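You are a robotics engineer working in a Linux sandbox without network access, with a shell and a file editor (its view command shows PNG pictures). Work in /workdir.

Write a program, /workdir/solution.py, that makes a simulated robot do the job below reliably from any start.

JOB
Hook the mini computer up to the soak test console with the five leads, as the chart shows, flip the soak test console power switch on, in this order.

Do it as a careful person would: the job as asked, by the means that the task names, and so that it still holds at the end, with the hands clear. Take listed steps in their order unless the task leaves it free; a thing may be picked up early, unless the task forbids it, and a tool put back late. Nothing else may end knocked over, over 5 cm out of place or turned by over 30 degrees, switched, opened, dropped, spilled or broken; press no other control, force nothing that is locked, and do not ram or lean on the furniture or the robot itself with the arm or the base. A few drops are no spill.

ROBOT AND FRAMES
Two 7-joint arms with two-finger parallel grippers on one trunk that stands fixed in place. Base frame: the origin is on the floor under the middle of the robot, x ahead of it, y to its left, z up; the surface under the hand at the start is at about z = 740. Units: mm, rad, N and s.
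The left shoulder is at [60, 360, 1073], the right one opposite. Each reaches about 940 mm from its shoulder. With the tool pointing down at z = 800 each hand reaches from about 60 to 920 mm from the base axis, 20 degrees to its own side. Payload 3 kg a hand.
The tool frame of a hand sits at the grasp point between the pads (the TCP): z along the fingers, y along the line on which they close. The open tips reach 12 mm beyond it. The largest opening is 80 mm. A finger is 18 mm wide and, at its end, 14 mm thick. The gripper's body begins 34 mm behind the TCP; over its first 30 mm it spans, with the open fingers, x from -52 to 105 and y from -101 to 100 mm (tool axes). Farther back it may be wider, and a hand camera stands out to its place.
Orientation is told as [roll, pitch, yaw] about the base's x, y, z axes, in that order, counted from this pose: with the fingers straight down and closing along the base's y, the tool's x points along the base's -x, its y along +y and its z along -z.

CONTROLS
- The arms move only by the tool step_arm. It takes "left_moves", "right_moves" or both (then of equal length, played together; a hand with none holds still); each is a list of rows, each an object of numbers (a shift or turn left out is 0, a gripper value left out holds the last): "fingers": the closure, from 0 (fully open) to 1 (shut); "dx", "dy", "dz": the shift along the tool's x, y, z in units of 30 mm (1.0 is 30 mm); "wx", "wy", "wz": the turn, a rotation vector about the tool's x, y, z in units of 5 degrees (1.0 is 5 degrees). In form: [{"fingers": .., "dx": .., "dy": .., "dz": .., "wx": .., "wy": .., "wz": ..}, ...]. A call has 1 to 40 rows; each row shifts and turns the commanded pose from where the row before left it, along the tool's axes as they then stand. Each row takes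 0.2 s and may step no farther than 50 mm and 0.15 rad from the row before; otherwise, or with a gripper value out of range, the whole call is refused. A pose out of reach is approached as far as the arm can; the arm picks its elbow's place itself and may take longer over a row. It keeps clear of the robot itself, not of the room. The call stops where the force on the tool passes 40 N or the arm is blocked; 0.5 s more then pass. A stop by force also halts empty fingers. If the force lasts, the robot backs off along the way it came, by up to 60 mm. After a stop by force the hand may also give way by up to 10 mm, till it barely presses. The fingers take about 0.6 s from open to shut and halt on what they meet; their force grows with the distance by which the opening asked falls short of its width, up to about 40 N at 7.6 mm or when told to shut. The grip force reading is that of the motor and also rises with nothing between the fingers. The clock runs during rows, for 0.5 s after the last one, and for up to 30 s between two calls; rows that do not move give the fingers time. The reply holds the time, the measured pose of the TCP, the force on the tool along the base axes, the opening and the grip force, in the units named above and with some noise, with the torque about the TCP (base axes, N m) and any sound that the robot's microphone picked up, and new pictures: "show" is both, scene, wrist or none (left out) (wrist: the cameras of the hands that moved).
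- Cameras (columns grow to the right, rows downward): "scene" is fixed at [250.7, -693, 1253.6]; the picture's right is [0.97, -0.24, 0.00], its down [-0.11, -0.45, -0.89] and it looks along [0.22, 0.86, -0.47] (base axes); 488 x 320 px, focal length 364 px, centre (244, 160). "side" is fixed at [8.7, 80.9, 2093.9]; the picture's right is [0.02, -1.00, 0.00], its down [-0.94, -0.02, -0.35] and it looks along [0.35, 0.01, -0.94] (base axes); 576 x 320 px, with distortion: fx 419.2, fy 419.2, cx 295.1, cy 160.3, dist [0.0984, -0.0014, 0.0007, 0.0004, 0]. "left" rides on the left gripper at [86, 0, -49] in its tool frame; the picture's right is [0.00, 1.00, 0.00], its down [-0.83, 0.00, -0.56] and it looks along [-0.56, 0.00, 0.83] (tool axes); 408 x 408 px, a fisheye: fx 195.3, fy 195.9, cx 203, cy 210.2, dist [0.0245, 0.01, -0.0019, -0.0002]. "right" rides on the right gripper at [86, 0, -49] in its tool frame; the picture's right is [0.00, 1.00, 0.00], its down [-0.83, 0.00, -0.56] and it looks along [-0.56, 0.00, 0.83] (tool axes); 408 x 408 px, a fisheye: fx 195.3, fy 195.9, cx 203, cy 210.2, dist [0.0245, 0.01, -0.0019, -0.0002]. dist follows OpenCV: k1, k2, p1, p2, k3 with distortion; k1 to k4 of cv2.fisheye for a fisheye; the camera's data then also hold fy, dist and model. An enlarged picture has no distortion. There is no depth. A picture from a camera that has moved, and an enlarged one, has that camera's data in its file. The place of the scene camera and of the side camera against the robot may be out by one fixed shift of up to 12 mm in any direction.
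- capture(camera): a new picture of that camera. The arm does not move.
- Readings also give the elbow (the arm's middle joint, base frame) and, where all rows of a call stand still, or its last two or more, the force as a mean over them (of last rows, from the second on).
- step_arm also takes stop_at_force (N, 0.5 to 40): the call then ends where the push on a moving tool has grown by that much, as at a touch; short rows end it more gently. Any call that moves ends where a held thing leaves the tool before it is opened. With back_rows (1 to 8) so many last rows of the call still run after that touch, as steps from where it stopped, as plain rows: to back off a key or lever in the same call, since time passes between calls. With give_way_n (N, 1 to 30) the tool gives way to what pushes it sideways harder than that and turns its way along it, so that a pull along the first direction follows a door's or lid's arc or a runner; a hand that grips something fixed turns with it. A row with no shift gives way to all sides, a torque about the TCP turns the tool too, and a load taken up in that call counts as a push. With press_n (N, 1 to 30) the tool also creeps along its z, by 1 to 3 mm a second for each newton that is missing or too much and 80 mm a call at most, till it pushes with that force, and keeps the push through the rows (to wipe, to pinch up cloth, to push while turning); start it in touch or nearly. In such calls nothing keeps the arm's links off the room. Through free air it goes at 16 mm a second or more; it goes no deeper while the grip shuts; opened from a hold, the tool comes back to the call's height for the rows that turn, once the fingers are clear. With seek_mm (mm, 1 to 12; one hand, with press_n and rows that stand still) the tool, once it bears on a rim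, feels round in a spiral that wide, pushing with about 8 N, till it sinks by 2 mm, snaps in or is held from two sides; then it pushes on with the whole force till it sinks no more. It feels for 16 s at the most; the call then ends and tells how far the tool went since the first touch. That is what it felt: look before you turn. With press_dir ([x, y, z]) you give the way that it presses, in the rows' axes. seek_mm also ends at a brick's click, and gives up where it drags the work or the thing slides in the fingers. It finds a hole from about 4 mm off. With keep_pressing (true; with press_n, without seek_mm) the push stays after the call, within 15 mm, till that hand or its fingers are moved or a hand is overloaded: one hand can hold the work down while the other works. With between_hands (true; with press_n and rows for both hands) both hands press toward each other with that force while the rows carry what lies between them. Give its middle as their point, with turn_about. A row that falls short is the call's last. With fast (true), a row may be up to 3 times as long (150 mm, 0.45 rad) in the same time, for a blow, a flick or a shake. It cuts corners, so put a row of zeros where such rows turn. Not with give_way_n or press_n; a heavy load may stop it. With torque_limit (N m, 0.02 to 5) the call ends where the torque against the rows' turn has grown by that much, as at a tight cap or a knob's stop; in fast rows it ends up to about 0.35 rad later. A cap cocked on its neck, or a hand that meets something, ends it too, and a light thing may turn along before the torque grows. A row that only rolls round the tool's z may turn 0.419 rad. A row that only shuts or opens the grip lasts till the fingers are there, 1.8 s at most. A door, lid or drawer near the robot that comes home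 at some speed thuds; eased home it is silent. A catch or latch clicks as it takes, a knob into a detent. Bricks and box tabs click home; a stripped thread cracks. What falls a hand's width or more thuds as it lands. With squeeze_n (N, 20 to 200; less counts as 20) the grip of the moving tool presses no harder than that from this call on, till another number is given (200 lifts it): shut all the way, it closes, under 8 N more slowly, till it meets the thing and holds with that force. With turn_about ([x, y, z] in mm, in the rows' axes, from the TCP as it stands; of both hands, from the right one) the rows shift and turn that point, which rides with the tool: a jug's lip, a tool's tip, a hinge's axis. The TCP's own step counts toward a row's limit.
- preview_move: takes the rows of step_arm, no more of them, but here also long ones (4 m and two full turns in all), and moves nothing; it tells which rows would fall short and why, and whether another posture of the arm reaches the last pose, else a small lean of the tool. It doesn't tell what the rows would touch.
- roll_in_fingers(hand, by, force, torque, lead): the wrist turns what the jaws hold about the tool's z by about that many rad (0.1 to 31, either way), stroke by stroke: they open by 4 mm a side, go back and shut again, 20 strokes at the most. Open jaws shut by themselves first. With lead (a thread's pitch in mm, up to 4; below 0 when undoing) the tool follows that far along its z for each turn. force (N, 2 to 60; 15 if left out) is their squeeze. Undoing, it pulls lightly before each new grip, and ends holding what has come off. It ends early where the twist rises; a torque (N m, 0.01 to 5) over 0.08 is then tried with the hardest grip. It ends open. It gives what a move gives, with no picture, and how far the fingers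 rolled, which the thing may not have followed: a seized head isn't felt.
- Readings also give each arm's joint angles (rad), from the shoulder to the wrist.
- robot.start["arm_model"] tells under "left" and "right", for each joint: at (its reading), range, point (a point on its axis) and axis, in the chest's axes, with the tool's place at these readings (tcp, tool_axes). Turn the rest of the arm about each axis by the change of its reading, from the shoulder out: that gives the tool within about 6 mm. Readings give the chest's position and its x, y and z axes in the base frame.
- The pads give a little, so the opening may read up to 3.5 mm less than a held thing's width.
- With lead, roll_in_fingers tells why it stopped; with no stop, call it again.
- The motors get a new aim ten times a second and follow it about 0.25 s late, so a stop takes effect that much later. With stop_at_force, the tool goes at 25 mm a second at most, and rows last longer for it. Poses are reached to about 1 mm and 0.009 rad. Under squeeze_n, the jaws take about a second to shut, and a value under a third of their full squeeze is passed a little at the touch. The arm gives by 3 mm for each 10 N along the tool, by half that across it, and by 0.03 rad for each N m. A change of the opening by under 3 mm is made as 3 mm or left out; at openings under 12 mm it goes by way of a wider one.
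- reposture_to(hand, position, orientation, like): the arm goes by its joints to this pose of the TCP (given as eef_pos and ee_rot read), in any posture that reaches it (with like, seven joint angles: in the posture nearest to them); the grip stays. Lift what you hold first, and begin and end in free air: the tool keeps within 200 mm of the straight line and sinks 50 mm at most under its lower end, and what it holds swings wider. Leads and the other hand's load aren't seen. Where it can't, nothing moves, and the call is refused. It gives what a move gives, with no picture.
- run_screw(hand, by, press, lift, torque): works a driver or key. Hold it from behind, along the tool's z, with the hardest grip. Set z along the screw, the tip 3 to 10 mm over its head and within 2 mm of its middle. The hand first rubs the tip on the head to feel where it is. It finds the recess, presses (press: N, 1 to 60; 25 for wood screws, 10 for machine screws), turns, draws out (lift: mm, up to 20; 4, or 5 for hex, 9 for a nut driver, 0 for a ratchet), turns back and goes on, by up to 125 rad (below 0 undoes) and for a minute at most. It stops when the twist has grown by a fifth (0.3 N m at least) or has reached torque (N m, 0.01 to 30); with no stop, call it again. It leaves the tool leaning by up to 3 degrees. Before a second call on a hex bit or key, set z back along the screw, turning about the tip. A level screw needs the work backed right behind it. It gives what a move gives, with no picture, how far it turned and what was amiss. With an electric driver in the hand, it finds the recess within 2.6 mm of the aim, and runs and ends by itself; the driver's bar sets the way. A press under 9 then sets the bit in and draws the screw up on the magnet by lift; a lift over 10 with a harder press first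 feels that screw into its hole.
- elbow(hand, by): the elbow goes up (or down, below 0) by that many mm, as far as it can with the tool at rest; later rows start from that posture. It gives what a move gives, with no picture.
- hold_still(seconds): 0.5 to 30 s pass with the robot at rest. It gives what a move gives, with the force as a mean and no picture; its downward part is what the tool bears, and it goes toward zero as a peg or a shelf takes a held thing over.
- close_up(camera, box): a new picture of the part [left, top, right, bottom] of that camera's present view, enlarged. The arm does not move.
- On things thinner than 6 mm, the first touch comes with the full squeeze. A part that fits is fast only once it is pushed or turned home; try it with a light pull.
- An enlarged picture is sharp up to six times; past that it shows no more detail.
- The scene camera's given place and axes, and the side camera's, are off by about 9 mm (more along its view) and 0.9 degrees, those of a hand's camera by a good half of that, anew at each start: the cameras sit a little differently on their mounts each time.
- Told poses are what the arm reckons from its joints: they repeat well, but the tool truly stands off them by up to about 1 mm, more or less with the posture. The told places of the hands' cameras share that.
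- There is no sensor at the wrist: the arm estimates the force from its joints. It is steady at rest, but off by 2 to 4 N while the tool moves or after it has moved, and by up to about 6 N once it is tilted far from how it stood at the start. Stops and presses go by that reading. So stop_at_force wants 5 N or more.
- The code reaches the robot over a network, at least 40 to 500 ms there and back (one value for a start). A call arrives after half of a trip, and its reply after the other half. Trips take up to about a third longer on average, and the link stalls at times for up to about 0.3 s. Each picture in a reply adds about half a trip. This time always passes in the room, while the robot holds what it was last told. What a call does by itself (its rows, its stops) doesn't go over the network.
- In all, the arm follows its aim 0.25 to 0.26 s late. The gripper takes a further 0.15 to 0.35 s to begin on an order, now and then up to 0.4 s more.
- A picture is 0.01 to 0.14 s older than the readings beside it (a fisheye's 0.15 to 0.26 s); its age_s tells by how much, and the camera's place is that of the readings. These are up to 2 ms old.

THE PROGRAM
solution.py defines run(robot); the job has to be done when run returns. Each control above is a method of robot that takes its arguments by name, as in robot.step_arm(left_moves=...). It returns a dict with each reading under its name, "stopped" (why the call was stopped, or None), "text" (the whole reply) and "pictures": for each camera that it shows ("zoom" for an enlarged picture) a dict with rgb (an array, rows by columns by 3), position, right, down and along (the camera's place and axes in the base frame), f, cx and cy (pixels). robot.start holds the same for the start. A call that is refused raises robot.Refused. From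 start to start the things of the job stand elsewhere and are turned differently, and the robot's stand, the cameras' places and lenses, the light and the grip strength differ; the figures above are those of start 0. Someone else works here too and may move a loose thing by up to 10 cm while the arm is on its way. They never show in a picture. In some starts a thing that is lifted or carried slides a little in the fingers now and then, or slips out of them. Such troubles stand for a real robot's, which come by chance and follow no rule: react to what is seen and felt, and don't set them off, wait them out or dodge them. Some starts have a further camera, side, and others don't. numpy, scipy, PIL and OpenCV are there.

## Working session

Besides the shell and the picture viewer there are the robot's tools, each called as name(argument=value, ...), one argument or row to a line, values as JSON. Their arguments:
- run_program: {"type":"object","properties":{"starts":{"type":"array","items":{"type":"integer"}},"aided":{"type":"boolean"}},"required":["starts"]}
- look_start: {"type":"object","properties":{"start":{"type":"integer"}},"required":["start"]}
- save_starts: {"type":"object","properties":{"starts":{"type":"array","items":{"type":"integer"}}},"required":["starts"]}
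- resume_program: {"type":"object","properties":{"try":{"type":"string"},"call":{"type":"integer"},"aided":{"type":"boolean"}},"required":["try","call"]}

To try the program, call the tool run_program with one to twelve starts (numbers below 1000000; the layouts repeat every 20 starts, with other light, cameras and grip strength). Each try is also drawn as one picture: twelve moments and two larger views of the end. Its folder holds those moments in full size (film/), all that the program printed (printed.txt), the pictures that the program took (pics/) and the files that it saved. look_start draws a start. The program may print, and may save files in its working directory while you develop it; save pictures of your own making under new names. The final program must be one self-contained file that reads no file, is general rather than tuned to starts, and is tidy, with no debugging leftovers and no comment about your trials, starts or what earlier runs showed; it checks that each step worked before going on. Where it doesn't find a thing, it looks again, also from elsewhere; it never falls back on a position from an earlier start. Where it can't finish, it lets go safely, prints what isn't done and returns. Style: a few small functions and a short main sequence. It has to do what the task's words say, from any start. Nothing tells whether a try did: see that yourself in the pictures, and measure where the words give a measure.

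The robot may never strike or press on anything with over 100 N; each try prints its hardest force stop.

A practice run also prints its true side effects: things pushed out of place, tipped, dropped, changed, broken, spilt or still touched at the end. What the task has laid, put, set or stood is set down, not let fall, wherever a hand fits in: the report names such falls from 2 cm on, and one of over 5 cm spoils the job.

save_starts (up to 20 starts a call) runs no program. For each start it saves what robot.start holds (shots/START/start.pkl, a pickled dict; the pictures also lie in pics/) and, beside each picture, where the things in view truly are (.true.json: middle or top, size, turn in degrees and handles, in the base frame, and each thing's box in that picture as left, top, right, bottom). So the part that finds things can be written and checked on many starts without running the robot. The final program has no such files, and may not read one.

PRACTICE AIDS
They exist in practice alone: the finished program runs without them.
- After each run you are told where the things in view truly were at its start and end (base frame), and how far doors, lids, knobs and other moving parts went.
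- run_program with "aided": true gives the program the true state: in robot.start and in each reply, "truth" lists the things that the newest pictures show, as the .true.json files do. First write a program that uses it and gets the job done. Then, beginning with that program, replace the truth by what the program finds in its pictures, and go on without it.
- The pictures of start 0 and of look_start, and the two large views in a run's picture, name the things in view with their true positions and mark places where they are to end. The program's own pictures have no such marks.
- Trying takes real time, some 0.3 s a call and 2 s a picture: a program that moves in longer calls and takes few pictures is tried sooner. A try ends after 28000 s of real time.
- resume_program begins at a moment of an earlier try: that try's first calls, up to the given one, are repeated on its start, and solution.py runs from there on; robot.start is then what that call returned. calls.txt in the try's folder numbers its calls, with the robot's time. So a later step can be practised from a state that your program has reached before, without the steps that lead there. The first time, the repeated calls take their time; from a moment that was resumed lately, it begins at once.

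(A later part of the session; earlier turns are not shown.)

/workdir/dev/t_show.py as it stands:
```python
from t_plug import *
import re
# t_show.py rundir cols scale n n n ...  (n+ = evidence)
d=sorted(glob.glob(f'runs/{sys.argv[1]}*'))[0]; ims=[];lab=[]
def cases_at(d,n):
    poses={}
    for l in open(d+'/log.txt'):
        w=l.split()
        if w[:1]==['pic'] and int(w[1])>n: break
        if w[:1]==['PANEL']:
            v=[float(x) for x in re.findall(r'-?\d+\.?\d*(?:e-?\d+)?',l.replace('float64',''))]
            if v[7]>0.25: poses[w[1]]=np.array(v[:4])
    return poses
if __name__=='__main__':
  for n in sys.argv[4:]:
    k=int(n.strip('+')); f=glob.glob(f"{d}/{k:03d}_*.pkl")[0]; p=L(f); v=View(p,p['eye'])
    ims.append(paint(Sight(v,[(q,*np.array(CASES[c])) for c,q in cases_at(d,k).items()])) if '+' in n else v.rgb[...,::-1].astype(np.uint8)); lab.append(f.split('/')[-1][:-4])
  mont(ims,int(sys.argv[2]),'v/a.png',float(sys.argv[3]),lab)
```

run_program(
  starts=[192,210,207,199,221,224,233,222,238,225,235,237],
  aided=true,
)

```text
start 192: the program ran to its end; ended at 1140 s after 787 calls; force stops 3, the hardest at 42 N; side effects: none; picture: runs/058_start192/film.png
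truly, at the start (base frame, mm): red power lead middle [304.0, 106.0, 742.0]; red power plug middle [357.0, 335.0, 746.0], turned -14.0 degrees; red power plug middle [261.0, -127.0, 746.0], turned 169.0 degrees; black video lead middle [380.0, 166.0, 744.0]; black video plug middle [420.0, 399.0, 745.0], turned -10.0 degrees; black video plug middle [323.0, -64.0, 748.0], turned 162.0 degrees; blue usb lead middle [291.0, 217.0, 744.0]; blue usb plug middle [333.0, 446.0, 745.0], turned -14.0 degrees; blue usb plug middle [306.0, -10.0, 746.0], turned -157.0 degrees; yellow network lead middle [414.0, 69.0, 743.0]; yellow network plug middle [395.0, 306.0, 747.0], turned 7.0 degrees; yellow network plug middle [431.0, -169.0, 746.0], turned -176.0 degrees; green sound lead middle [312.0, 93.0, 744.0]; green sound plug middle [288.0, 326.0, 746.0], turned -6.0 degrees; green sound plug middle [350.0, -139.0, 745.0], turned -175.0 degrees; soak test console power switch middle [527.0, -70.0, 839.0], turned to -0.0 degrees (shut 0.0, open 26.0)
truly, at the end (base frame, mm): red power lead middle [397.0, 256.0, 761.0]; red power plug middle [483.0, 439.0, 782.0], turned -88.0 degrees; red power plug middle [484.0, 99.0, 782.0], turned -91.0 degrees; black video lead middle [377.0, 273.0, 757.0]; black video plug middle [482.0, 406.0, 781.0], turned -90.0 degrees; black video plug middle [482.0, 135.0, 781.0], turned -90.0 degrees; blue usb lead middle [398.0, 165.0, 763.0]; blue usb plug middle [483.0, 335.0, 782.0], turned -90.0 degrees; blue usb plug middle [483.0, -4.0, 782.0], turned -91.0 degrees; yellow network lead middle [391.0, 162.0, 758.0]; yellow network plug middle [486.0, 303.0, 782.0], turned -91.0 degrees; yellow network plug middle [486.0, 30.0,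 782.0], turned -90.0 degrees; green sound lead middle [389.0, 83.0, 758.0]; green sound plug middle [486.0, 243.0, 782.0], turned -90.0 degrees; green sound plug middle [487.0, -38.0, 782.0], turned -90.0 degrees; soak test console power switch middle [535.0, -70.0, 839.0], turned to 26.0 degrees (shut 0.0, open 26.0)
truly, parts that move: soak test console power switch turns from 0 (shut) to 26 (open) degrees: -0 at the start, -0 to 26 on the way, 26 at the end

start 210: the program ran to its end; ended at 1221 s after 827 calls; force stops 0; side effects: none; picture: runs/058_start210/film.png
truly, at the start (base frame, mm): red power lead middle [358.0, 123.0, 745.0]; red power plug middle [349.0, 358.0, 746.0], turned 1.0 degrees; red power plug middle [393.0, -110.0, 747.0], turned -163.0 degrees; black video lead middle [437.0, 174.0, 742.0]; black video plug middle [438.0, 413.0, 745.0], turned 0.0 degrees; black video plug middle [436.0, -64.0, 745.0], turned 180.0 degrees; blue usb lead middle [288.0, 33.0, 742.0]; blue usb plug middle [272.0, 270.0, 745.0], turned 4.0 degrees; blue usb plug middle [303.0, -204.0, 745.0], turned -176.0 degrees; yellow network lead middle [377.0, 25.0, 743.0]; yellow network plug middle [390.0, 259.0, 746.0], turned 1.0 degrees; yellow network plug middle [366.0, -212.0, 746.0], turned 179.0 degrees; green sound lead middle [350.0, 181.0, 743.0]; green sound plug middle [398.0, 411.0, 745.0], turned -8.0 degrees; green sound plug middle [315.0, -49.0, 745.0], turned -179.0 degrees; soak test console power switch middle [505.0, -116.0, 839.0], turned to -0.0 degrees (shut 0.0, open 26.0)
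truly, at the end (base frame, mm): red power lead middle [394.0, 199.0, 763.0]; red power plug middle [484.0, 377.0, 782.0], turned -89.0 degrees; red power plug middle [483.0, 46.0, 781.0], turned 85.0 degrees; black video lead middle [377.0, 213.0, 756.0]; black video plug middle [482.0, 343.0, 781.0], turned -90.0 degrees; black video plug middle [482.0, 81.0, 781.0], turned -90.0 degrees; blue usb lead middle [391.0, 110.0, 763.0]; blue usb plug middle [483.0, 273.0, 782.0], turned -88.0 degrees; blue usb plug middle [483.0, -58.0, 782.0], turned -91.0 degrees; yellow network lead middle [412.0, 107.0, 764.0]; yellow network plug middle [486.0, 240.0, 782.0], turned -89.0 degrees; yellow network plug middle [486.0, -23.0, 782.0], turned -90.0 degrees; green sound lead middle [396.0, 66.0, 762.0]; green sound plug middle [487.0, 181.0, 782.0], turned -90.0 degrees; green sound plug middle [487.0, -92.0, 782.0], turned -90.0 degrees; soak test console power switch middle [535.0, -124.0, 839.0], turned to 26.0 degrees (shut 0.0, open 26.0)
truly, parts that move: soak test console power switch turns from 0 (shut) to 26 (open) degrees: -0 at the start, -0 to 26 on the way, 26 at the end

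start 207: the program ran to its end; ended at 1534 s after 874 calls; force stops 9, the hardest at 45 N; side effects: none; picture: runs/058_start207/film.png
truly, at the start (base frame, mm): red power lead middle [381.0, 174.0, 743.0]; red power plug middle [395.0, 410.0, 746.0], turned -7.0 degrees; red power plug middle [368.0, -62.0, 746.0], turned 178.0 degrees; black video lead middle [430.0, 169.0, 743.0]; black video plug middle [440.0, 404.0, 745.0], turned -3.0 degrees; black video plug middle [416.0, -66.0, 745.0], turned 177.0 degrees; blue usb lead middle [270.0, 135.0, 742.0]; blue usb plug middle [282.0, 372.0, 745.0], turned -3.0 degrees; blue usb plug middle [258.0, -103.0, 745.0], turned 177.0 degrees; yellow network lead middle [450.0, 74.0, 743.0]; yellow network plug middle [464.0, 303.0, 746.0], turned -13.0 degrees; yellow network plug middle [483.0, -158.0, 747.0], turned -172.0 degrees; green sound lead middle [394.0, 266.0, 744.0]; green sound plug middle [424.0, 500.0, 745.0], turned -3.0 degrees; green sound plug middle [388.0, 33.0, 746.0], turned -167.0 degrees; soak test console power switch middle [504.0, -59.0, 839.0], turned to -0.0 degrees (shut 0.0, open 26.0)
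truly, at the end (base frame, mm): red power lead middle [391.0, 243.0, 757.0]; red power plug middle [484.0, 415.0, 782.0], turned -89.0 degrees; red power plug middle [484.0, 107.0, 782.0], turned -90.0 degrees; black video lead middle [372.0, 255.0, 758.0]; black video plug middle [482.0, 381.0, 781.0], turned -89.0 degrees; black video plug middle [482.0, 143.0, 782.0], turned -90.0 degrees; blue usb lead middle [385.0, 155.0, 764.0]; blue usb plug middle [483.0, 311.0, 782.0], turned -90.0 degrees; blue usb plug middle [483.0, 4.0, 782.0], turned -90.0 degrees; yellow network lead middle [388.0, 153.0, 757.0]; yellow network plug middle [486.0, 279.0, 782.0], turned -91.0 degrees; yellow network plug middle [486.0, 39.0, 782.0], turned -89.0 degrees; green sound lead middle [391.0, 126.0, 760.0]; green sound plug middle [487.0, 219.0, 782.0], turned -90.0 degrees; green sound plug middle [487.0, -30.0, 782.0], turned -90.0 degrees; soak test console power switch middle [535.0, -62.0, 839.0], turned to 26.0 degrees (shut 0.0, open 26.0)
truly, parts that move: soak test console power switch turns from 0 (shut) to 26 (open) degrees: -0 at the start, -0 to 26 on the way, 26 at the end

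start 199: the program ran to its end; ended at 1472 s after 941 calls; force stops 3, the hardest at 41 N; side effects: none; picture: runs/058_start199/film.png
truly, at the start (base frame, mm): red power lead middle [481.0, -64.0, 743.0]; red power plug middle [454.0, 170.0, 746.0], turned 3.0 degrees; red power plug middle [506.0, -298.0, 746.0], turned -175.0 degrees; black video lead middle [536.0, 124.0, 742.0]; black video plug middle [553.0, 361.0, 745.0], turned -4.0 degrees; black video plug middle [519.0, -114.0, 745.0], turned 175.0 degrees; blue usb lead middle [367.0, 73.0, 742.0]; blue usb plug middle [358.0, 311.0, 745.0], turned 2.0 degrees; blue usb plug middle [377.0, -164.0, 745.0], turned -178.0 degrees; yellow network lead middle [500.0, 35.0, 743.0]; yellow network plug middle [492.0, 274.0, 746.0], turned 0.0 degrees; yellow network plug middle [521.0, -201.0, 747.0], turned -168.0 degrees; green sound lead middle [410.0, -10.0, 742.0]; green sound plug middle [409.0, 229.0, 745.0], turned 0.0 degrees; green sound plug middle [411.0, -249.0, 745.0], turned -180.0 degrees; soak test console power switch middle [613.0, -153.0, 839.0], turned to -0.0 degrees (shut 0.0, open 26.0)
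truly, at the end (base frame, mm): red power lead middle [495.0, 158.0, 763.0]; red power plug middle [584.0, 336.0, 782.0], turned -89.0 degrees; red power plug middle [584.0, 10.0, 782.0], turned -90.0 degrees; black video lead middle [472.0, 167.0, 755.0]; black video plug middle [582.0, 303.0, 781.0], turned -90.0 degrees; black video plug middle [582.0, 46.0, 781.0], turned -90.0 degrees; blue usb lead middle [489.0, 67.0, 766.0]; blue usb plug middle [583.0, 232.0, 782.0], turned -90.0 degrees; blue usb plug middle [583.0, -93.0, 782.0], turned -91.0 degrees; yellow network lead middle [486.0, 93.0, 759.0]; yellow network plug middle [586.0, 200.0, 782.0], turned -92.0 degrees; yellow network plug middle [586.0, -58.0, 782.0], turned -91.0 degrees; green sound lead middle [478.0, 6.0, 759.0]; green sound plug middle [587.0, 140.0, 782.0], turned -90.0 degrees; green sound plug middle [587.0, -127.0, 782.0], turned -90.0 degrees; soak test console power switch middle [635.0, -159.0, 839.0], turned to 26.0 degrees (shut 0.0, open 26.0)
truly, parts that move: soak test console power switch turns from 0 (shut) to 26 (open) degrees: -0 at the start, -0 to 26 on the way, 26 at the end

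start 221: the program ran to its end; ended at 1208 s after 763 calls; force stops 3, the hardest at 43 N; side effects: none; picture: runs/058_start221/film.png
truly, at the start (base frame, mm): red power lead middle [384.0, 24.0, 742.0]; red power plug middle [430.0, 257.0, 746.0], turned -11.0 degrees; red power plug middle [338.0, -210.0, 746.0], turned 169.0 degrees; black video lead middle [477.0, 165.0, 742.0]; black video plug middle [488.0, 403.0, 745.0], turned -2.0 degrees; black video plug middle [467.0, -74.0, 745.0], turned 178.0 degrees; blue usb lead middle [329.0, 202.0, 742.0]; blue usb plug middle [345.0, 439.0, 745.0], turned -4.0 degrees; blue usb plug middle [314.0, -35.0, 745.0], turned 176.0 degrees; yellow network lead middle [442.0, 87.0, 742.0]; yellow network plug middle [438.0, 325.0, 746.0], turned 1.0 degrees; yellow network plug middle [447.0, -152.0, 746.0], turned -179.0 degrees; green sound lead middle [373.0, 170.0, 742.0]; green sound plug middle [386.0, 409.0, 745.0], turned -3.0 degrees; green sound plug middle [354.0, -68.0, 745.0], turned 173.0 degrees; soak test console power switch middle [566.0, -127.0, 839.0], turned to -0.0 degrees (shut 0.0, open 26.0)
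truly, at the end (base frame, mm): red power lead middle [436.0, 203.0, 762.0]; red power plug middle [534.0, 361.0, 782.0], turned -90.0 degrees; red power plug middle [534.0, 47.0, 782.0], turned -90.0 degrees; black video lead middle [424.0, 205.0, 756.0]; black video plug middle [531.0, 326.0, 781.0], turned -86.0 degrees; black video plug middle [532.0, 83.0, 782.0], turned -90.0 degrees; blue usb lead middle [436.0, 97.0, 767.0]; blue usb plug middle [533.0, 257.0, 782.0], turned -90.0 degrees; blue usb plug middle [533.0, -56.0, 782.0], turned -91.0 degrees; yellow network lead middle [425.0, 101.0, 758.0]; yellow network plug middle [536.0, 224.0, 782.0], turned -89.0 degrees; yellow network plug middle [536.0, -21.0, 782.0], turned -90.0 degrees; green sound lead middle [427.0, 45.0, 761.0]; green sound plug middle [537.0, 165.0, 782.0], turned -90.0 degrees; green sound plug middle [537.0, -90.0, 782.0], turned -90.0 degrees; soak test console power switch middle [585.0, -122.0, 839.0], turned to 26.0 degrees (shut 0.0, open 26.0)
truly, parts that move: soak test console power switch turns from 0 (shut) to 26 (open) degrees: -0 at the start, -0 to 26 on the way, 26 at the end

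start 224: the program ran to its end; ended at 1189 s after 746 calls; force stops 2, the hardest at 45 N; side effects: none; picture: runs/058_start224/film.png
truly, at the start (base frame, mm): red power lead middle [570.0, 122.0, 742.0]; red power plug middle [566.0, 357.0, 746.0], turned 2.0 degrees; red power plug middle [579.0, -114.0, 746.0], turned -173.0 degrees; black video lead middle [606.0, 219.0, 742.0]; black video plug middle [596.0, 453.0, 745.0], turned -1.0 degrees; black video plug middle [615.0, -16.0, 745.0], turned -179.0 degrees; blue usb lead middle [432.0, 105.0, 742.0]; blue usb plug middle [413.0, 342.0, 745.0], turned 4.0 degrees; blue usb plug middle [450.0, -131.0, 745.0], turned -176.0 degrees; yellow network lead middle [548.0, 184.0, 742.0]; yellow network plug middle [551.0, 423.0, 746.0], turned 0.0 degrees; yellow network plug middle [549.0, -55.0, 746.0], turned 180.0 degrees; green sound lead middle [462.0, 223.0, 742.0]; green sound plug middle [464.0, 462.0, 745.0], turned 0.0 degrees; green sound plug middle [461.0, -15.0, 745.0], turned 180.0 degrees; soak test console power switch middle [662.0, -68.0, 839.0], turned to -0.0 degrees (shut 0.0, open 26.0)
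truly, at the end (base frame, mm): red power lead middle [544.0, 258.0, 759.0]; red power plug middle [633.0, 426.0, 782.0], turned -89.0 degrees; red power plug middle [634.0, 96.0, 782.0], turned -90.0 degrees; black video lead middle [523.0, 262.0, 757.0]; black video plug middle [632.0, 393.0, 781.0], turned -90.0 degrees; black video plug middle [632.0, 132.0, 782.0], turned -90.0 degrees; blue usb lead middle [541.0, 153.0, 767.0]; blue usb plug middle [633.0, 323.0, 782.0], turned -89.0 degrees; blue usb plug middle [633.0, -7.0, 782.0], turned -90.0 degrees; yellow network lead middle [530.0, 166.0, 758.0]; yellow network plug middle [636.0, 290.0, 782.0], turned -89.0 degrees; yellow network plug middle [636.0, 28.0, 782.0], turned -90.0 degrees; green sound lead middle [530.0, 99.0, 760.0]; green sound plug middle [637.0, 231.0, 782.0], turned -90.0 degrees; green sound plug middle [637.0, -41.0, 782.0], turned -90.0 degrees; soak test console power switch middle [685.0, -73.0, 839.0], turned to 26.0 degrees (shut 0.0, open 26.0)
truly, parts that move: soak test console power switch turns from 0 (shut) to 26 (open) degrees: -0 at the start, -0 to 26 on the way, 26 at the end

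start 233: the program ran to its end; ended at 1496 s after 883 calls; force stops 2, the hardest at 41 N; side effects: none; picture: runs/058_start233/film.png
truly, at the start (base frame, mm): red power lead middle [395.0, -48.0, 743.0]; red power plug middle [361.0, 185.0, 746.0], turned 9.0 degrees; red power plug middle [444.0, -279.0, 746.0], turned -166.0 degrees; black video lead middle [412.0, 53.0, 742.0]; black video plug middle [396.0, 289.0, 745.0], turned 4.0 degrees; black video plug middle [468.0, -174.0, 745.0], turned -154.0 degrees; blue usb lead middle [296.0, 43.0, 742.0]; blue usb plug middle [257.0, 269.0, 745.0], turned 5.0 degrees; blue usb plug middle [323.0, -184.0, 745.0], turned 170.0 degrees; yellow network lead middle [390.0, -70.0, 743.0]; yellow network plug middle [389.0, 168.0, 747.0], turned 0.0 degrees; yellow network plug middle [397.0, -310.0, 746.0], turned 180.0 degrees; green sound lead middle [292.0, -51.0, 743.0]; green sound plug middle [311.0, 186.0, 745.0], turned -6.0 degrees; green sound plug middle [272.0, -287.0, 745.0], turned 175.0 degrees; soak test console power switch middle [520.0, -231.0, 839.0], turned to -0.0 degrees (shut 0.0, open 26.0)
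truly, at the end (base frame, mm): red power lead middle [392.0, 105.0, 764.0]; red power plug middle [484.0, 273.0, 782.0], turned -89.0 degrees; red power plug middle [484.0, -62.0, 782.0], turned -90.0 degrees; black video lead middle [376.0, 101.0, 756.0]; black video plug middle [482.0, 239.0, 781.0], turned -90.0 degrees; black video plug middle [482.0, -26.0, 782.0], turned -90.0 degrees; blue usb lead middle [393.0, 0.0, 765.0]; blue usb plug middle [483.0, 169.0, 782.0], turned -89.0 degrees; blue usb plug middle [483.0, -165.0, 782.0], turned -91.0 degrees; yellow network lead middle [379.0, -7.0, 757.0]; yellow network plug middle [486.0, 136.0, 782.0], turned -88.0 degrees; yellow network plug middle [486.0, -130.0, 782.0], turned -90.0 degrees; green sound lead middle [380.0, -61.0, 759.0]; green sound plug middle [487.0, 77.0, 782.0], turned -90.0 degrees; green sound plug middle [487.0, -199.0, 782.0], turned -90.0 degrees; soak test console power switch middle [535.0, -231.0, 839.0], turned to 26.0 degrees (shut 0.0, open 26.0)
truly, parts that move: soak test console power switch turns from 0 (shut) to 26 (open) degrees: -0 at the start, -0 to 26 on the way, 26 at the end

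start 222: the program ran to its end; ended at 1647 s after 898 calls; force stops 2, the hardest at 43 N; side effects: none; picture: runs/058_start222/film.png
truly, at the start (base frame, mm): red power lead middle [371.0, 54.0, 742.0]; red power plug middle [368.0, 291.0, 746.0], turned 1.0 degrees; red power plug middle [374.0, -184.0, 746.0], turned -179.0 degrees; black video lead middle [434.0, 51.0, 743.0]; black video plug middle [431.0, 288.0, 745.0], turned 0.0 degrees; black video plug middle [461.0, -184.0, 746.0], turned -167.0 degrees; blue usb lead middle [282.0, 12.0, 743.0]; blue usb plug middle [296.0, 248.0, 749.0], turned -5.0 degrees; blue usb plug middle [280.0, -226.0, 745.0], turned 180.0 degrees; yellow network lead middle [424.0, -37.0, 744.0]; yellow network plug middle [404.0, 198.0, 747.0], turned 4.0 degrees; yellow network plug middle [442.0, -272.0, 746.0], turned -175.0 degrees; green sound lead middle [301.0, 146.0, 742.0]; green sound plug middle [297.0, 384.0, 745.0], turned 0.0 degrees; green sound plug middle [302.0, -91.0, 745.0], turned -180.0 degrees; soak test console power switch middle [520.0, -177.0, 839.0], turned to -0.0 degrees (shut 0.0, open 26.0)
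truly, at the end (base frame, mm): red power lead middle [386.0, 150.0, 760.0]; red power plug middle [484.0, 307.0, 782.0], turned -89.0 degrees; red power plug middle [484.0, -3.0, 782.0], turned -91.0 degrees; black video lead middle [369.0, 147.0, 758.0]; black video plug middle [481.0, 272.0, 781.0], turned -88.0 degrees; black video plug middle [482.0, 32.0, 781.0], turned -89.0 degrees; blue usb lead middle [385.0, 44.0, 766.0]; blue usb plug middle [483.0, 203.0, 782.0], turned -90.0 degrees; blue usb plug middle [483.0, -107.0, 782.0], turned -90.0 degrees; yellow network lead middle [374.0, 44.0, 756.0]; yellow network plug middle [486.0, 169.0, 782.0], turned -89.0 degrees; yellow network plug middle [486.0, -72.0, 782.0], turned -90.0 degrees; green sound lead middle [378.0, -5.0, 763.0]; green sound plug middle [487.0, 111.0, 782.0], turned -90.0 degrees; green sound plug middle [487.0, -141.0, 782.0], turned -90.0 degrees; soak test console power switch middle [535.0, -173.0, 839.0], turned to 26.0 degrees (shut 0.0, open 26.0)
truly, parts that move: soak test console power switch turns from 0 (shut) to 26 (open) degrees: -0 at the start, -0 to 26 on the way, 26 at the end

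start 238: the program ran to its end; ended at 1389 s after 861 calls; force stops 2, the hardest at 45 N; side effects: none; picture: runs/058_start238/film.png
truly, at the start (base frame, mm): red power lead middle [407.0, 61.0, 743.0]; red power plug middle [351.0, 287.0, 753.0], turned 26.0 degrees; red power plug middle [423.0, -176.0, 746.0], turned -177.0 degrees; black video lead middle [489.0, 155.0, 742.0]; black video plug middle [496.0, 393.0, 745.0], turned -2.0 degrees; black video plug middle [481.0, -84.0, 745.0], turned 177.0 degrees; blue usb lead middle [332.0, 83.0, 742.0]; blue usb plug middle [345.0, 320.0, 745.0], turned -3.0 degrees; blue usb plug middle [320.0, -154.0, 745.0], turned 177.0 degrees; yellow network lead middle [461.0, 63.0, 742.0]; yellow network plug middle [465.0, 301.0, 746.0], turned -2.0 degrees; yellow network plug middle [460.0, -176.0, 746.0], turned 179.0 degrees; green sound lead middle [391.0, 215.0, 742.0]; green sound plug middle [432.0, 450.0, 745.0], turned -10.0 degrees; green sound plug middle [350.0, -21.0, 745.0], turned 170.0 degrees; soak test console power switch middle [573.0, -120.0, 839.0], turned to -0.0 degrees (shut 0.0, open 26.0)
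truly, at the end (base frame, mm): red power lead middle [435.0, 210.0, 765.0]; red power plug middle [533.0, 370.0, 782.0], turned -89.0 degrees; red power plug middle [534.0, 57.0, 782.0], turned -90.0 degrees; black video lead middle [422.0, 212.0, 757.0]; black video plug middle [532.0, 336.0, 781.0], turned -90.0 degrees; black video plug middle [532.0, 92.0, 782.0], turned -90.0 degrees; blue usb lead middle [436.0, 107.0, 766.0]; blue usb plug middle [533.0, 267.0, 782.0], turned -90.0 degrees; blue usb plug middle [533.0, -47.0, 782.0], turned -90.0 degrees; yellow network lead middle [425.0, 108.0, 757.0]; yellow network plug middle [536.0, 233.0, 782.0], turned -90.0 degrees; yellow network plug middle [536.0, -11.0, 782.0], turned -90.0 degrees; green sound lead middle [428.0, 57.0, 761.0]; green sound plug middle [537.0, 175.0, 782.0], turned -90.0 degrees; green sound plug middle [537.0, -80.0, 782.0], turned -90.0 degrees; soak test console power switch middle [585.0, -112.0, 839.0], turned to 26.0 degrees (shut 0.0, open 26.0)
truly, parts that move: soak test console power switch turns from 0 (shut) to 26 (open) degrees: -0 at the start, -0 to 26 on the way, 26 at the end

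start 225: the program ran to its end; ended at 2105 s after 1205 calls; force stops 4, the hardest at 47 N; side effects: none; picture: runs/058_start225/film.png
truly, at the start (base frame, mm): red power lead middle [482.0, 64.0, 742.0]; red power plug middle [487.0, 301.0, 746.0], turned -1.0 degrees; red power plug middle [477.0, -174.0, 746.0], turned 179.0 degrees; black video lead middle [516.0, 127.0, 744.0]; black video plug middle [538.0, 363.0, 745.0], turned -1.0 degrees; black video plug middle [449.0, -100.0, 746.0], turned 150.0 degrees; blue usb lead middle [368.0, 88.0, 742.0]; blue usb plug middle [369.0, 325.0, 745.0], turned 0.0 degrees; blue usb plug middle [367.0, -150.0, 745.0], turned 180.0 degrees; yellow network lead middle [506.0, -7.0, 744.0]; yellow network plug middle [519.0, 220.0, 746.0], turned -22.0 degrees; yellow network plug middle [542.0, -238.0, 746.0], turned -178.0 degrees; green sound lead middle [411.0, 86.0, 742.0]; green sound plug middle [412.0, 325.0, 745.0], turned 0.0 degrees; green sound plug middle [409.0, -153.0, 745.0], turned 180.0 degrees; soak test console power switch middle [620.0, -162.0, 839.0], turned to -0.0 degrees (shut 0.0, open 26.0)
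truly, at the end (base frame, mm): red power lead middle [496.0, 158.0, 756.0]; red power plug middle [584.0, 335.0, 782.0], turned -89.0 degrees; red power plug middle [584.0, 2.0, 782.0], turned -90.0 degrees; black video lead middle [476.0, 171.0, 757.0]; black video plug middle [582.0, 301.0, 781.0], turned -90.0 degrees; black video plug middle [582.0, 39.0, 781.0], turned -92.0 degrees; blue usb lead middle [493.0, 61.0, 765.0]; blue usb plug middle [583.0, 231.0, 782.0], turned -89.0 degrees; blue usb plug middle [583.0, -101.0, 782.0], turned -91.0 degrees; yellow network lead middle [491.0, 48.0, 759.0]; yellow network plug middle [586.0, 198.0, 782.0], turned -90.0 degrees; yellow network plug middle [586.0, -66.0, 782.0], turned -89.0 degrees; green sound lead middle [479.0, 3.0, 760.0]; green sound plug middle [587.0, 139.0, 782.0], turned -90.0 degrees; green sound plug middle [587.0, -135.0, 782.0], turned -90.0 degrees; soak test console power switch middle [635.0, -167.0, 839.0], turned to 26.0 degrees (shut 0.0, open 26.0)
truly, parts that move: soak test console power switch turns from 0 (shut) to 26 (open) degrees: -0 at the start, -0 to 26 on the way, 26 at the end

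start 235: the program ran to its end; ended at 1167 s after 764 calls; force stops 3, the hardest at 43 N; side effects: none; picture: runs/058_start235/film.png
truly, at the start (base frame, mm): red power lead middle [461.0, 124.0, 743.0]; red power plug middle [449.0, 359.0, 746.0], turned -5.0 degrees; red power plug middle [460.0, -110.0, 746.0], turned 171.0 degrees; black video lead middle [510.0, 143.0, 742.0]; black video plug middle [497.0, 379.0, 745.0], turned 2.0 degrees; black video plug middle [527.0, -93.0, 745.0], turned -175.0 degrees; blue usb lead middle [373.0, 125.0, 742.0]; blue usb plug middle [391.0, 362.0, 745.0], turned -4.0 degrees; blue usb plug middle [355.0, -112.0, 745.0], turned 176.0 degrees; yellow network lead middle [472.0, 60.0, 745.0]; yellow network plug middle [492.0, 291.0, 749.0], turned 4.0 degrees; yellow network plug middle [419.0, -167.0, 746.0], turned 167.0 degrees; green sound lead middle [513.0, 235.0, 743.0]; green sound plug middle [458.0, 466.0, 745.0], turned 11.0 degrees; green sound plug middle [562.0, 4.0, 745.0], turned -171.0 degrees; soak test console power switch middle [632.0, -125.0, 839.0], turned to -0.0 degrees (shut 0.0, open 26.0)
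truly, at the end (base frame, mm): red power lead middle [495.0, 184.0, 759.0]; red power plug middle [584.0, 363.0, 782.0], turned -89.0 degrees; red power plug middle [583.0, 44.0, 781.0], turned -91.0 degrees; black video lead middle [480.0, 189.0, 757.0]; black video plug middle [582.0, 330.0, 781.0], turned -90.0 degrees; black video plug middle [582.0, 80.0, 782.0], turned -89.0 degrees; blue usb lead middle [488.0, 97.0, 765.0]; blue usb plug middle [583.0, 260.0, 782.0], turned -90.0 degrees; blue usb plug middle [583.0, -59.0, 782.0], turned -90.0 degrees; yellow network lead middle [490.0, 63.0, 762.0]; yellow network plug middle [586.0, 226.0, 782.0], turned -88.0 degrees; yellow network plug middle [586.0, -24.0, 782.0], turned -89.0 degrees; green sound lead middle [494.0, 71.0, 761.0]; green sound plug middle [586.0, 168.0, 782.0], turned -90.0 degrees; green sound plug middle [587.0, -93.0, 782.0], turned -90.0 degrees; soak test console power switch middle [635.0, -125.0, 839.0], turned to 26.0 degrees (shut 0.0, open 26.0)
truly, parts that move: soak test console power switch turns from 0 (shut) to 26 (open) degrees: -0 at the start, -0 to 26 on the way, 26 at the end

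start 237: the program ran to its end; ended at 1244 s after 753 calls; force stops 3, the hardest at 42 N; side effects: none; picture: runs/058_start237/film.png
truly, at the start (base frame, mm): red power lead middle [399.0, -15.0, 744.0]; red power plug middle [332.0, 210.0, 746.0], turned 7.0 degrees; red power plug middle [439.0, -242.0, 746.0], turned 174.0 degrees; black video lead middle [401.0, 22.0, 743.0]; black video plug middle [436.0, 255.0, 745.0], turned -9.0 degrees; black video plug middle [369.0, -212.0, 745.0], turned 174.0 degrees; blue usb lead middle [270.0, -4.0, 742.0]; blue usb plug middle [280.0, 233.0, 745.0], turned -2.0 degrees; blue usb plug middle [260.0, -241.0, 745.0], turned 178.0 degrees; yellow network lead middle [369.0, -46.0, 743.0]; yellow network plug middle [405.0, 187.0, 747.0], turned -7.0 degrees; yellow network plug middle [338.0, -281.0, 746.0], turned 171.0 degrees; green sound lead middle [357.0, 187.0, 742.0]; green sound plug middle [388.0, 424.0, 745.0], turned -7.0 degrees; green sound plug middle [328.0, -51.0, 745.0], turned 173.0 degrees; soak test console power switch middle [525.0, -167.0, 839.0], turned to -0.0 degrees (shut 0.0, open 26.0)
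truly, at the end (base frame, mm): red power lead middle [384.0, 151.0, 761.0]; red power plug middle [484.0, 318.0, 782.0], turned -89.0 degrees; red power plug middle [484.0, 9.0, 782.0], turned -91.0 degrees; black video lead middle [381.0, 136.0, 760.0]; black video plug middle [482.0, 284.0, 782.0], turned -90.0 degrees; black video plug middle [482.0, 44.0, 782.0], turned -87.0 degrees; blue usb lead middle [385.0, 60.0, 763.0]; blue usb plug middle [483.0, 214.0, 782.0], turned -90.0 degrees; blue usb plug middle [483.0, -94.0, 782.0], turned -91.0 degrees; yellow network lead middle [383.0, 57.0, 760.0]; yellow network plug middle [486.0, 182.0, 782.0], turned -91.0 degrees; yellow network plug middle [486.0, -60.0, 782.0], turned -89.0 degrees; green sound lead middle [390.0, 28.0, 760.0]; green sound plug middle [487.0, 122.0, 782.0], turned -90.0 degrees; green sound plug middle [487.0, -128.0, 782.0], turned -91.0 degrees; soak test console power switch middle [535.0, -160.0, 839.0], turned to 26.0 degrees (shut 0.0, open 26.0)
truly, parts that move: soak test console power switch turns from 0 (shut) to 26 (open) degrees: -0 at the start, -0 to 26 on the way, 26 at the end
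```

```bash
cd /workdir; python dev/sm.py 058 9 | cut -c1-420
```

```text
058_start192 Myel Mbla Sgre Pgre Pyel Mred Pblu Pbla Sred Pred |Myel Sbla Myel Pbla Sred Pred Mred Sred Pred Syel Pyel Pblu Sgre Pgre sw sw END 1139.8 
     39:hover red [-7.07 -3.75 0. ] -0.03 0.79 truly [6.62 0.38 0. 0.01]
058_start199 Mbla Mred Sgre Myel Pgre Pyel Sblu Pblu Pbla Sred Pred |Myel Mbla Pbla Sred Myel Pred ! Sred Myel ! Myel ! Pred Mred ! Sred Pred Mred Sred Pred Ryel Ryel Syel Pyel Sblu Pblu Sgre Pgre sw sw END 1471.8 
     60:hover red [3.46 2.55 0. ] -0.04 0.94 truly [-2.2 -4.05 2. -0.14]
     62:seen yellow [-160.41, -72.48, -1.48, 0.29] [15.54, -1.73]
     63:seen yellow [-161.76, -69.13, -0.97, 0.15] [16.28, -9.83]
     64:seen yellow [-0.93, 173.44, -0.1, 0.4] [0.3, -20.11]
     67:seen yellow [-117.44, -82.62, -1.41, 0.25] [17.01, -1.22]
     68:seen yellow [-116.5, -74.56, -1.3, 0.15] [24.26, -6.24]
     69:seen yellow [-1.1, 172.72, -0.12, 0.41] [0.34, -19.59]
     70:hover red [23.43 -4.05 0. ] -0.04 0.75 truly [-21.47 -1.52 13. -0. ]
     70:the red plug does not sit squarely in the fingers
058_start207 Mred Mbla Ryel ! Ryel Pgre Mgre Pgre Syel Pyel Sblu Pblu Sbla Pbla Pred |Mbla Myel Sbla Pbla Sred Mgre ! Pred Pyel Sblu Pblu Pgre Mgre Pgre sw sw END 1533.8 
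     7:panel [4.15, -7.19, 0.0, 0.11577215]
     19:the hand came down on something
     60:seen green [3.76, 107.84, 0.0, 0.53] [-4.3, -29.48]
     61:seen green [-130.97, -85.52, -1.31, 0.35] [-0.19, -3.71]
     65:seen black [-167.69, -159.59, -1.6, 0.44] [-1.42, -0.21]
     70:socket [1.44 0.31 0. ] 0.8018454 in hand [ 1.86 0.13 -3. 0. ]
     76:the left arm was stopped: stopped (left hand): the held thing left the tool; the commanded pose is now
058_start210 Mgre Mbla Pgre Pyel Sblu Pblu Pbla Sred Pred |Mgre Rbla Sbla ! Pbla Sred Pred Mgre Ryel Pyel Mgre Mgre Ryel Pyel Sblu Pblu Pgre sw sw END 1220.6 
     49:seen red [-127.24, -145.61, -1.39, 0.79] [-2.94, -4.86]
     50:the hand came down on something
     54:socket [2.25 0.34 0. ] 0.9134261 in hand [ 0.48 0.7 -3. -0. ]
     56:seen red [-147.72, -136.88, -1.62, 0.84] [-31.03, 1.82]
     57:hover red [3.11 1.98 0. ] 0.0 0.97 truly [-34.14 -0.05 0. -3.13]
     59:seen red [-142.01, -114.33, -1.53, 0.84] [-30.63, 1.23]
     60:hover red [4.57 1.96 0. ] 0.01 0.89 truly [-35.21 -0.27 0. -3.12]
     61:socket [3. 0.36 0. ] 0.8918567 in hand [-34.09 0.34 0. 3.11]
     67:hover yellow [2.22 0.21 0. ] -0.11 0.6 truly [-3.78 1.59 0.5 0.16]
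058_start221 Mbla Pgre Mred Pyel Sblu Pblu Pbla Sred ! Pred ! Sred Pred |Myel Mbla Pbla Sred Pred Syel Pyel Mgre Sblu Pblu Sgre Pgre sw sw END 1207.5 
     8:panel [34.29, 12.13, 0.0, 0.46461535]
     9:panel [-0.02, -0.03, 0.0, 0.42891598]
     12:panel [-0.08, 0.08, 0.0, 0.4284756]
     16:panel [-0.3, 0.0, 0.0, 0.433495]
     19:panel [0.41, -0.18, 0.0, 0.43105868]
     23:panel [-0.82, 0.5, 0.0, 0.4364717]
     26:panel [-0.18, 0.07, 0.0, 0.43671137]
     36:the hand came down on something
     39:the fingers did not shut on the red plug alone
058_start222 Myel Mbla Mbla Sgre Mred Pgre Syel ! Pyel ! Syel Pyel Sblu Pblu Pbla Mbla Pbla Sred Pred |Mred Mbla Myel Sbla Pbla Pred Syel Pyel Mgre Sblu Pblu Sgre Pgre sw sw END 1647.0 
     30:the hand came down on something
     33:the fingers did not shut on the yellow plug alone
058_start224 Myel Mbla Rred Sgre Pgre Pyel Mred Sblu Pblu Pbla Sred Pred |Myel Mbla Mred Pbla Sred Pred Syel Pyel Mgre Sblu Pblu Sgre Pgre sw sw END 1189.0 
     55:seen black [-43.56, -88.64, -0.52, 0.38] [0.87, -0.03]
058_start225 Myel Mbla Sgre Pgre Syel Pyel Sblu Pblu Mred Pbla Mbla Pbla Sred Pred ! Mred Sred Pred ! Pred ! Pred ! Pred ! Pred ! Mred Pred ! Pred ! Mred Pred ! Pred |Ryel Sbla Pbla ~ Obla Pred Ryel Pyel Ryel Syel Pyel Myel Syel Pyel Sblu Pblu Sgre Pgre sw sw END 2105.3 
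     21:socket [ 2.66 -0.22 0. ] 0.4075904 in hand [-0.88 0.93 -1. 0.01]
     28:socket [-0.52 -0.37 0. ] 0.37839946 in hand [1.51 0.08 0. 0.01]
     35:socket [ 9.59 -0.47 0. ] 0.3261061 in hand [ 1.24 -0.24 -1. 0. ]
     45:socket [ 4.91 -0.07 0. ] 0.35232186 in hand [ 2.33 -0.2 0. 0.01]
     52:socket [-8.85 11.16 0. ] 0.23879051 in hand [-1.35 0.67 -3. -0.01]
     52:the socket for the red plug is not seen
     62:socket [-6.69 11.33 0. ] 0.22162683 in hand [-0.3 0.66 0. -0.01]
     62:the socket for the red plug is not seen
     66:socket [ -8.37 -10.34 0. ] 0.24327445 in hand [-0.81 -0.1 0. 0. ]
058_start233 Mbla Sgre Pgre Syel Pyel Mred Sblu Pblu Pbla Sred Pred ! Sred Pred |Myel Rred ! Rred ! Rred ! Rred ! Pred Mblu Mred Rbla Pbla Sred Pred Syel Pyel Sblu Pblu Sgre Pgre sw sw END 1496.0 
     45:the right arm was stopped: stopped (right hand): the held thing left the tool; the commanded pose is n
     59:the hand came down on something
     62:the hand came down on something
     65:the hand came down on something
     68:the hand came down on something
058_start235 Myel Mbla Sgre Pgre Syel Pyel Sblu Pblu Pbla Sred Pred |Mbla Rgre Sbla Pbla Sred Pred ~ Ored ~ Ored Mgre Syel Pyel Sblu Pblu Sgre Pgre sw sw END 1167.0 
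     8:panel [28.71, 2.22, 0.0, 0.516948]
     69:seen red [3.5, -22.29, -0.02, 0.69] [-5.66, -14.06]
     71:seen red [2.66, -22.38, 0.0, 0.66] [-3.03, -14.35]
058_start237 Myel Mred Rbla Pgre Syel Pyel Sblu Pblu Pbla Sred Pred |Sbla ! Myel Pbla Mbla Pbla Pred Mgre Syel Pyel Sblu Pblu Sgre Pgre sw sw END 1243.9 
     50:the hand came down on something
058_start238 Ryel Mbla Sgre Pgre Pyel Mred Sblu Pblu Pbla Sred Pred |Myel Mred Rbla Sbla Pbla ! Mbla Sbla Pbla ! Mbla Pbla ~ Sred Pred Syel Pyel Mgre Sblu Pblu Sgre Pgre sw sw END 1388.9 
     62:the fingers did not shut on the black plug alone
     71:the fingers did not shut on the black plug alone
     77:hover black [ 2.27 -3.3 0. ] 0.04 0.85 truly [-4.68 1.12 3.5 0. ]
     78:socket [0.99 1.7 0. ] 0.62104875 in hand [-3.84 0.89 3. -0. ]
```

```bash
cd /workdir; grep -n "  socket\|TROUBLE\|EYE" runs/058_start225/log.txt | sed 's/  */ /g' | cut -c1-130 | head -32; grep -h "  socket" runs/05[358]*/log.txt | sed 's/  */ /g' | awk -F']' '{split($2,a," "); print a[1]}' | sort -n | awk '{v[NR]=$1} END{for(i=1;i<=22;i++) printf "%.2f ", v[i]; print "n",NR}'; python dev/t_show.py 058_start225 4 0.8 21 28 35 45 52 62 66 51
```

```text
15:EYE left [ -0.77 2.53 -11.63] 0.5071237
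25:EYE right [ 3.8 -4.08 -2.02] 0.6437258
337: socket [ 2.66 -0.22 0. ] 0.4075904 in hand [-0.88 0.93 -1. 0.01]
440: socket [-0.52 -0.37 0. ] 0.37839946 in hand [1.51 0.08 0. 0.01]
555: socket [ 9.59 -0.47 0. ] 0.3261061 in hand [ 1.24 -0.24 -1. 0. ]
688: socket [ 4.91 -0.07 0. ] 0.35232186 in hand [ 2.33 -0.2 0. 0.01]
784: socket [-8.85 11.16 0. ] 0.23879051 in hand [-1.35 0.67 -3. -0.01]
785:TROUBLE the socket for the red plug is not seen
927: socket [-6.69 11.33 0. ] 0.22162683 in hand [-0.3 0.66 0. -0.01]
928:TROUBLE the socket for the red plug is not seen
986: socket [ -8.37 -10.34 0. ] 0.24327445 in hand [-0.81 -0.1 0. 0. ]
987:TROUBLE the socket for the red plug is not seen
1045: socket [-5.14 -9.6 0. ] 0.2634114 in hand [-1.08 0.98 0. 0. ]
1046:TROUBLE the socket for the red plug is not seen
1104: socket [ -1.3 -10.49 0. ] 0.22195895 in hand [-1.01 0.78 -1. 0. ]
1105:TROUBLE the socket for the red plug is not seen
1163: socket [ -0.2 -10.3 0. ] 0.24830702 in hand [-0.93 1.08 0. 0. ]
1164:TROUBLE the socket for the red plug is not seen
1269: socket [-7.33 -9.45 0. ] 0.20256744 in hand [-1.19 0.7 -1. -0.01]
1270:TROUBLE the socket for the red plug is not seen
1328: socket [ 1.89 -9.67 0. ] 0.24412718 in hand [-2.12 1.09 0. 0. ]
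1329:TROUBLE the socket for the red plug is not seen
1434: socket [-7.13 -9.66 0. ] 0.19031079 in hand [-1.06 0.87 -1. 0.01]
1435:TROUBLE the socket for the red plug is not seen
1493: socket [ 5.92 -0.91 0. ] 0.37859178 in hand [-1.95 0.98 0. 0. ]
1649: socket [ 6.37 -0.58 0. ] 0.6382734 in hand [-3.11 -0.18 -1. -0.01]
1767: socket [-0.52 -0.42 0. ] 0.75336015 in hand [-1.23 0.86 0. -0.01]
2035: socket [ 6.6 -0.45 0. ] 0.7740679 in hand [0.09 0.83 0. 0.02]
2128: socket [ 5.33 -0.54 0. ] 0.8413944 in hand [ 2.19 0.84 0. -0.01]
2218: socket [11.69 -0.4 0. ] 0.64998853 in hand [ 1.49 0.8 1. -0. ]
0.19 0.20 0.22 0.22 0.22 0.23 0.24 0.24 0.24 0.25 0.26 0.33 0.35 0.38 0.38 0.39 0.39 0.39 0.40 0.41 0.41 0.52 n 369
```

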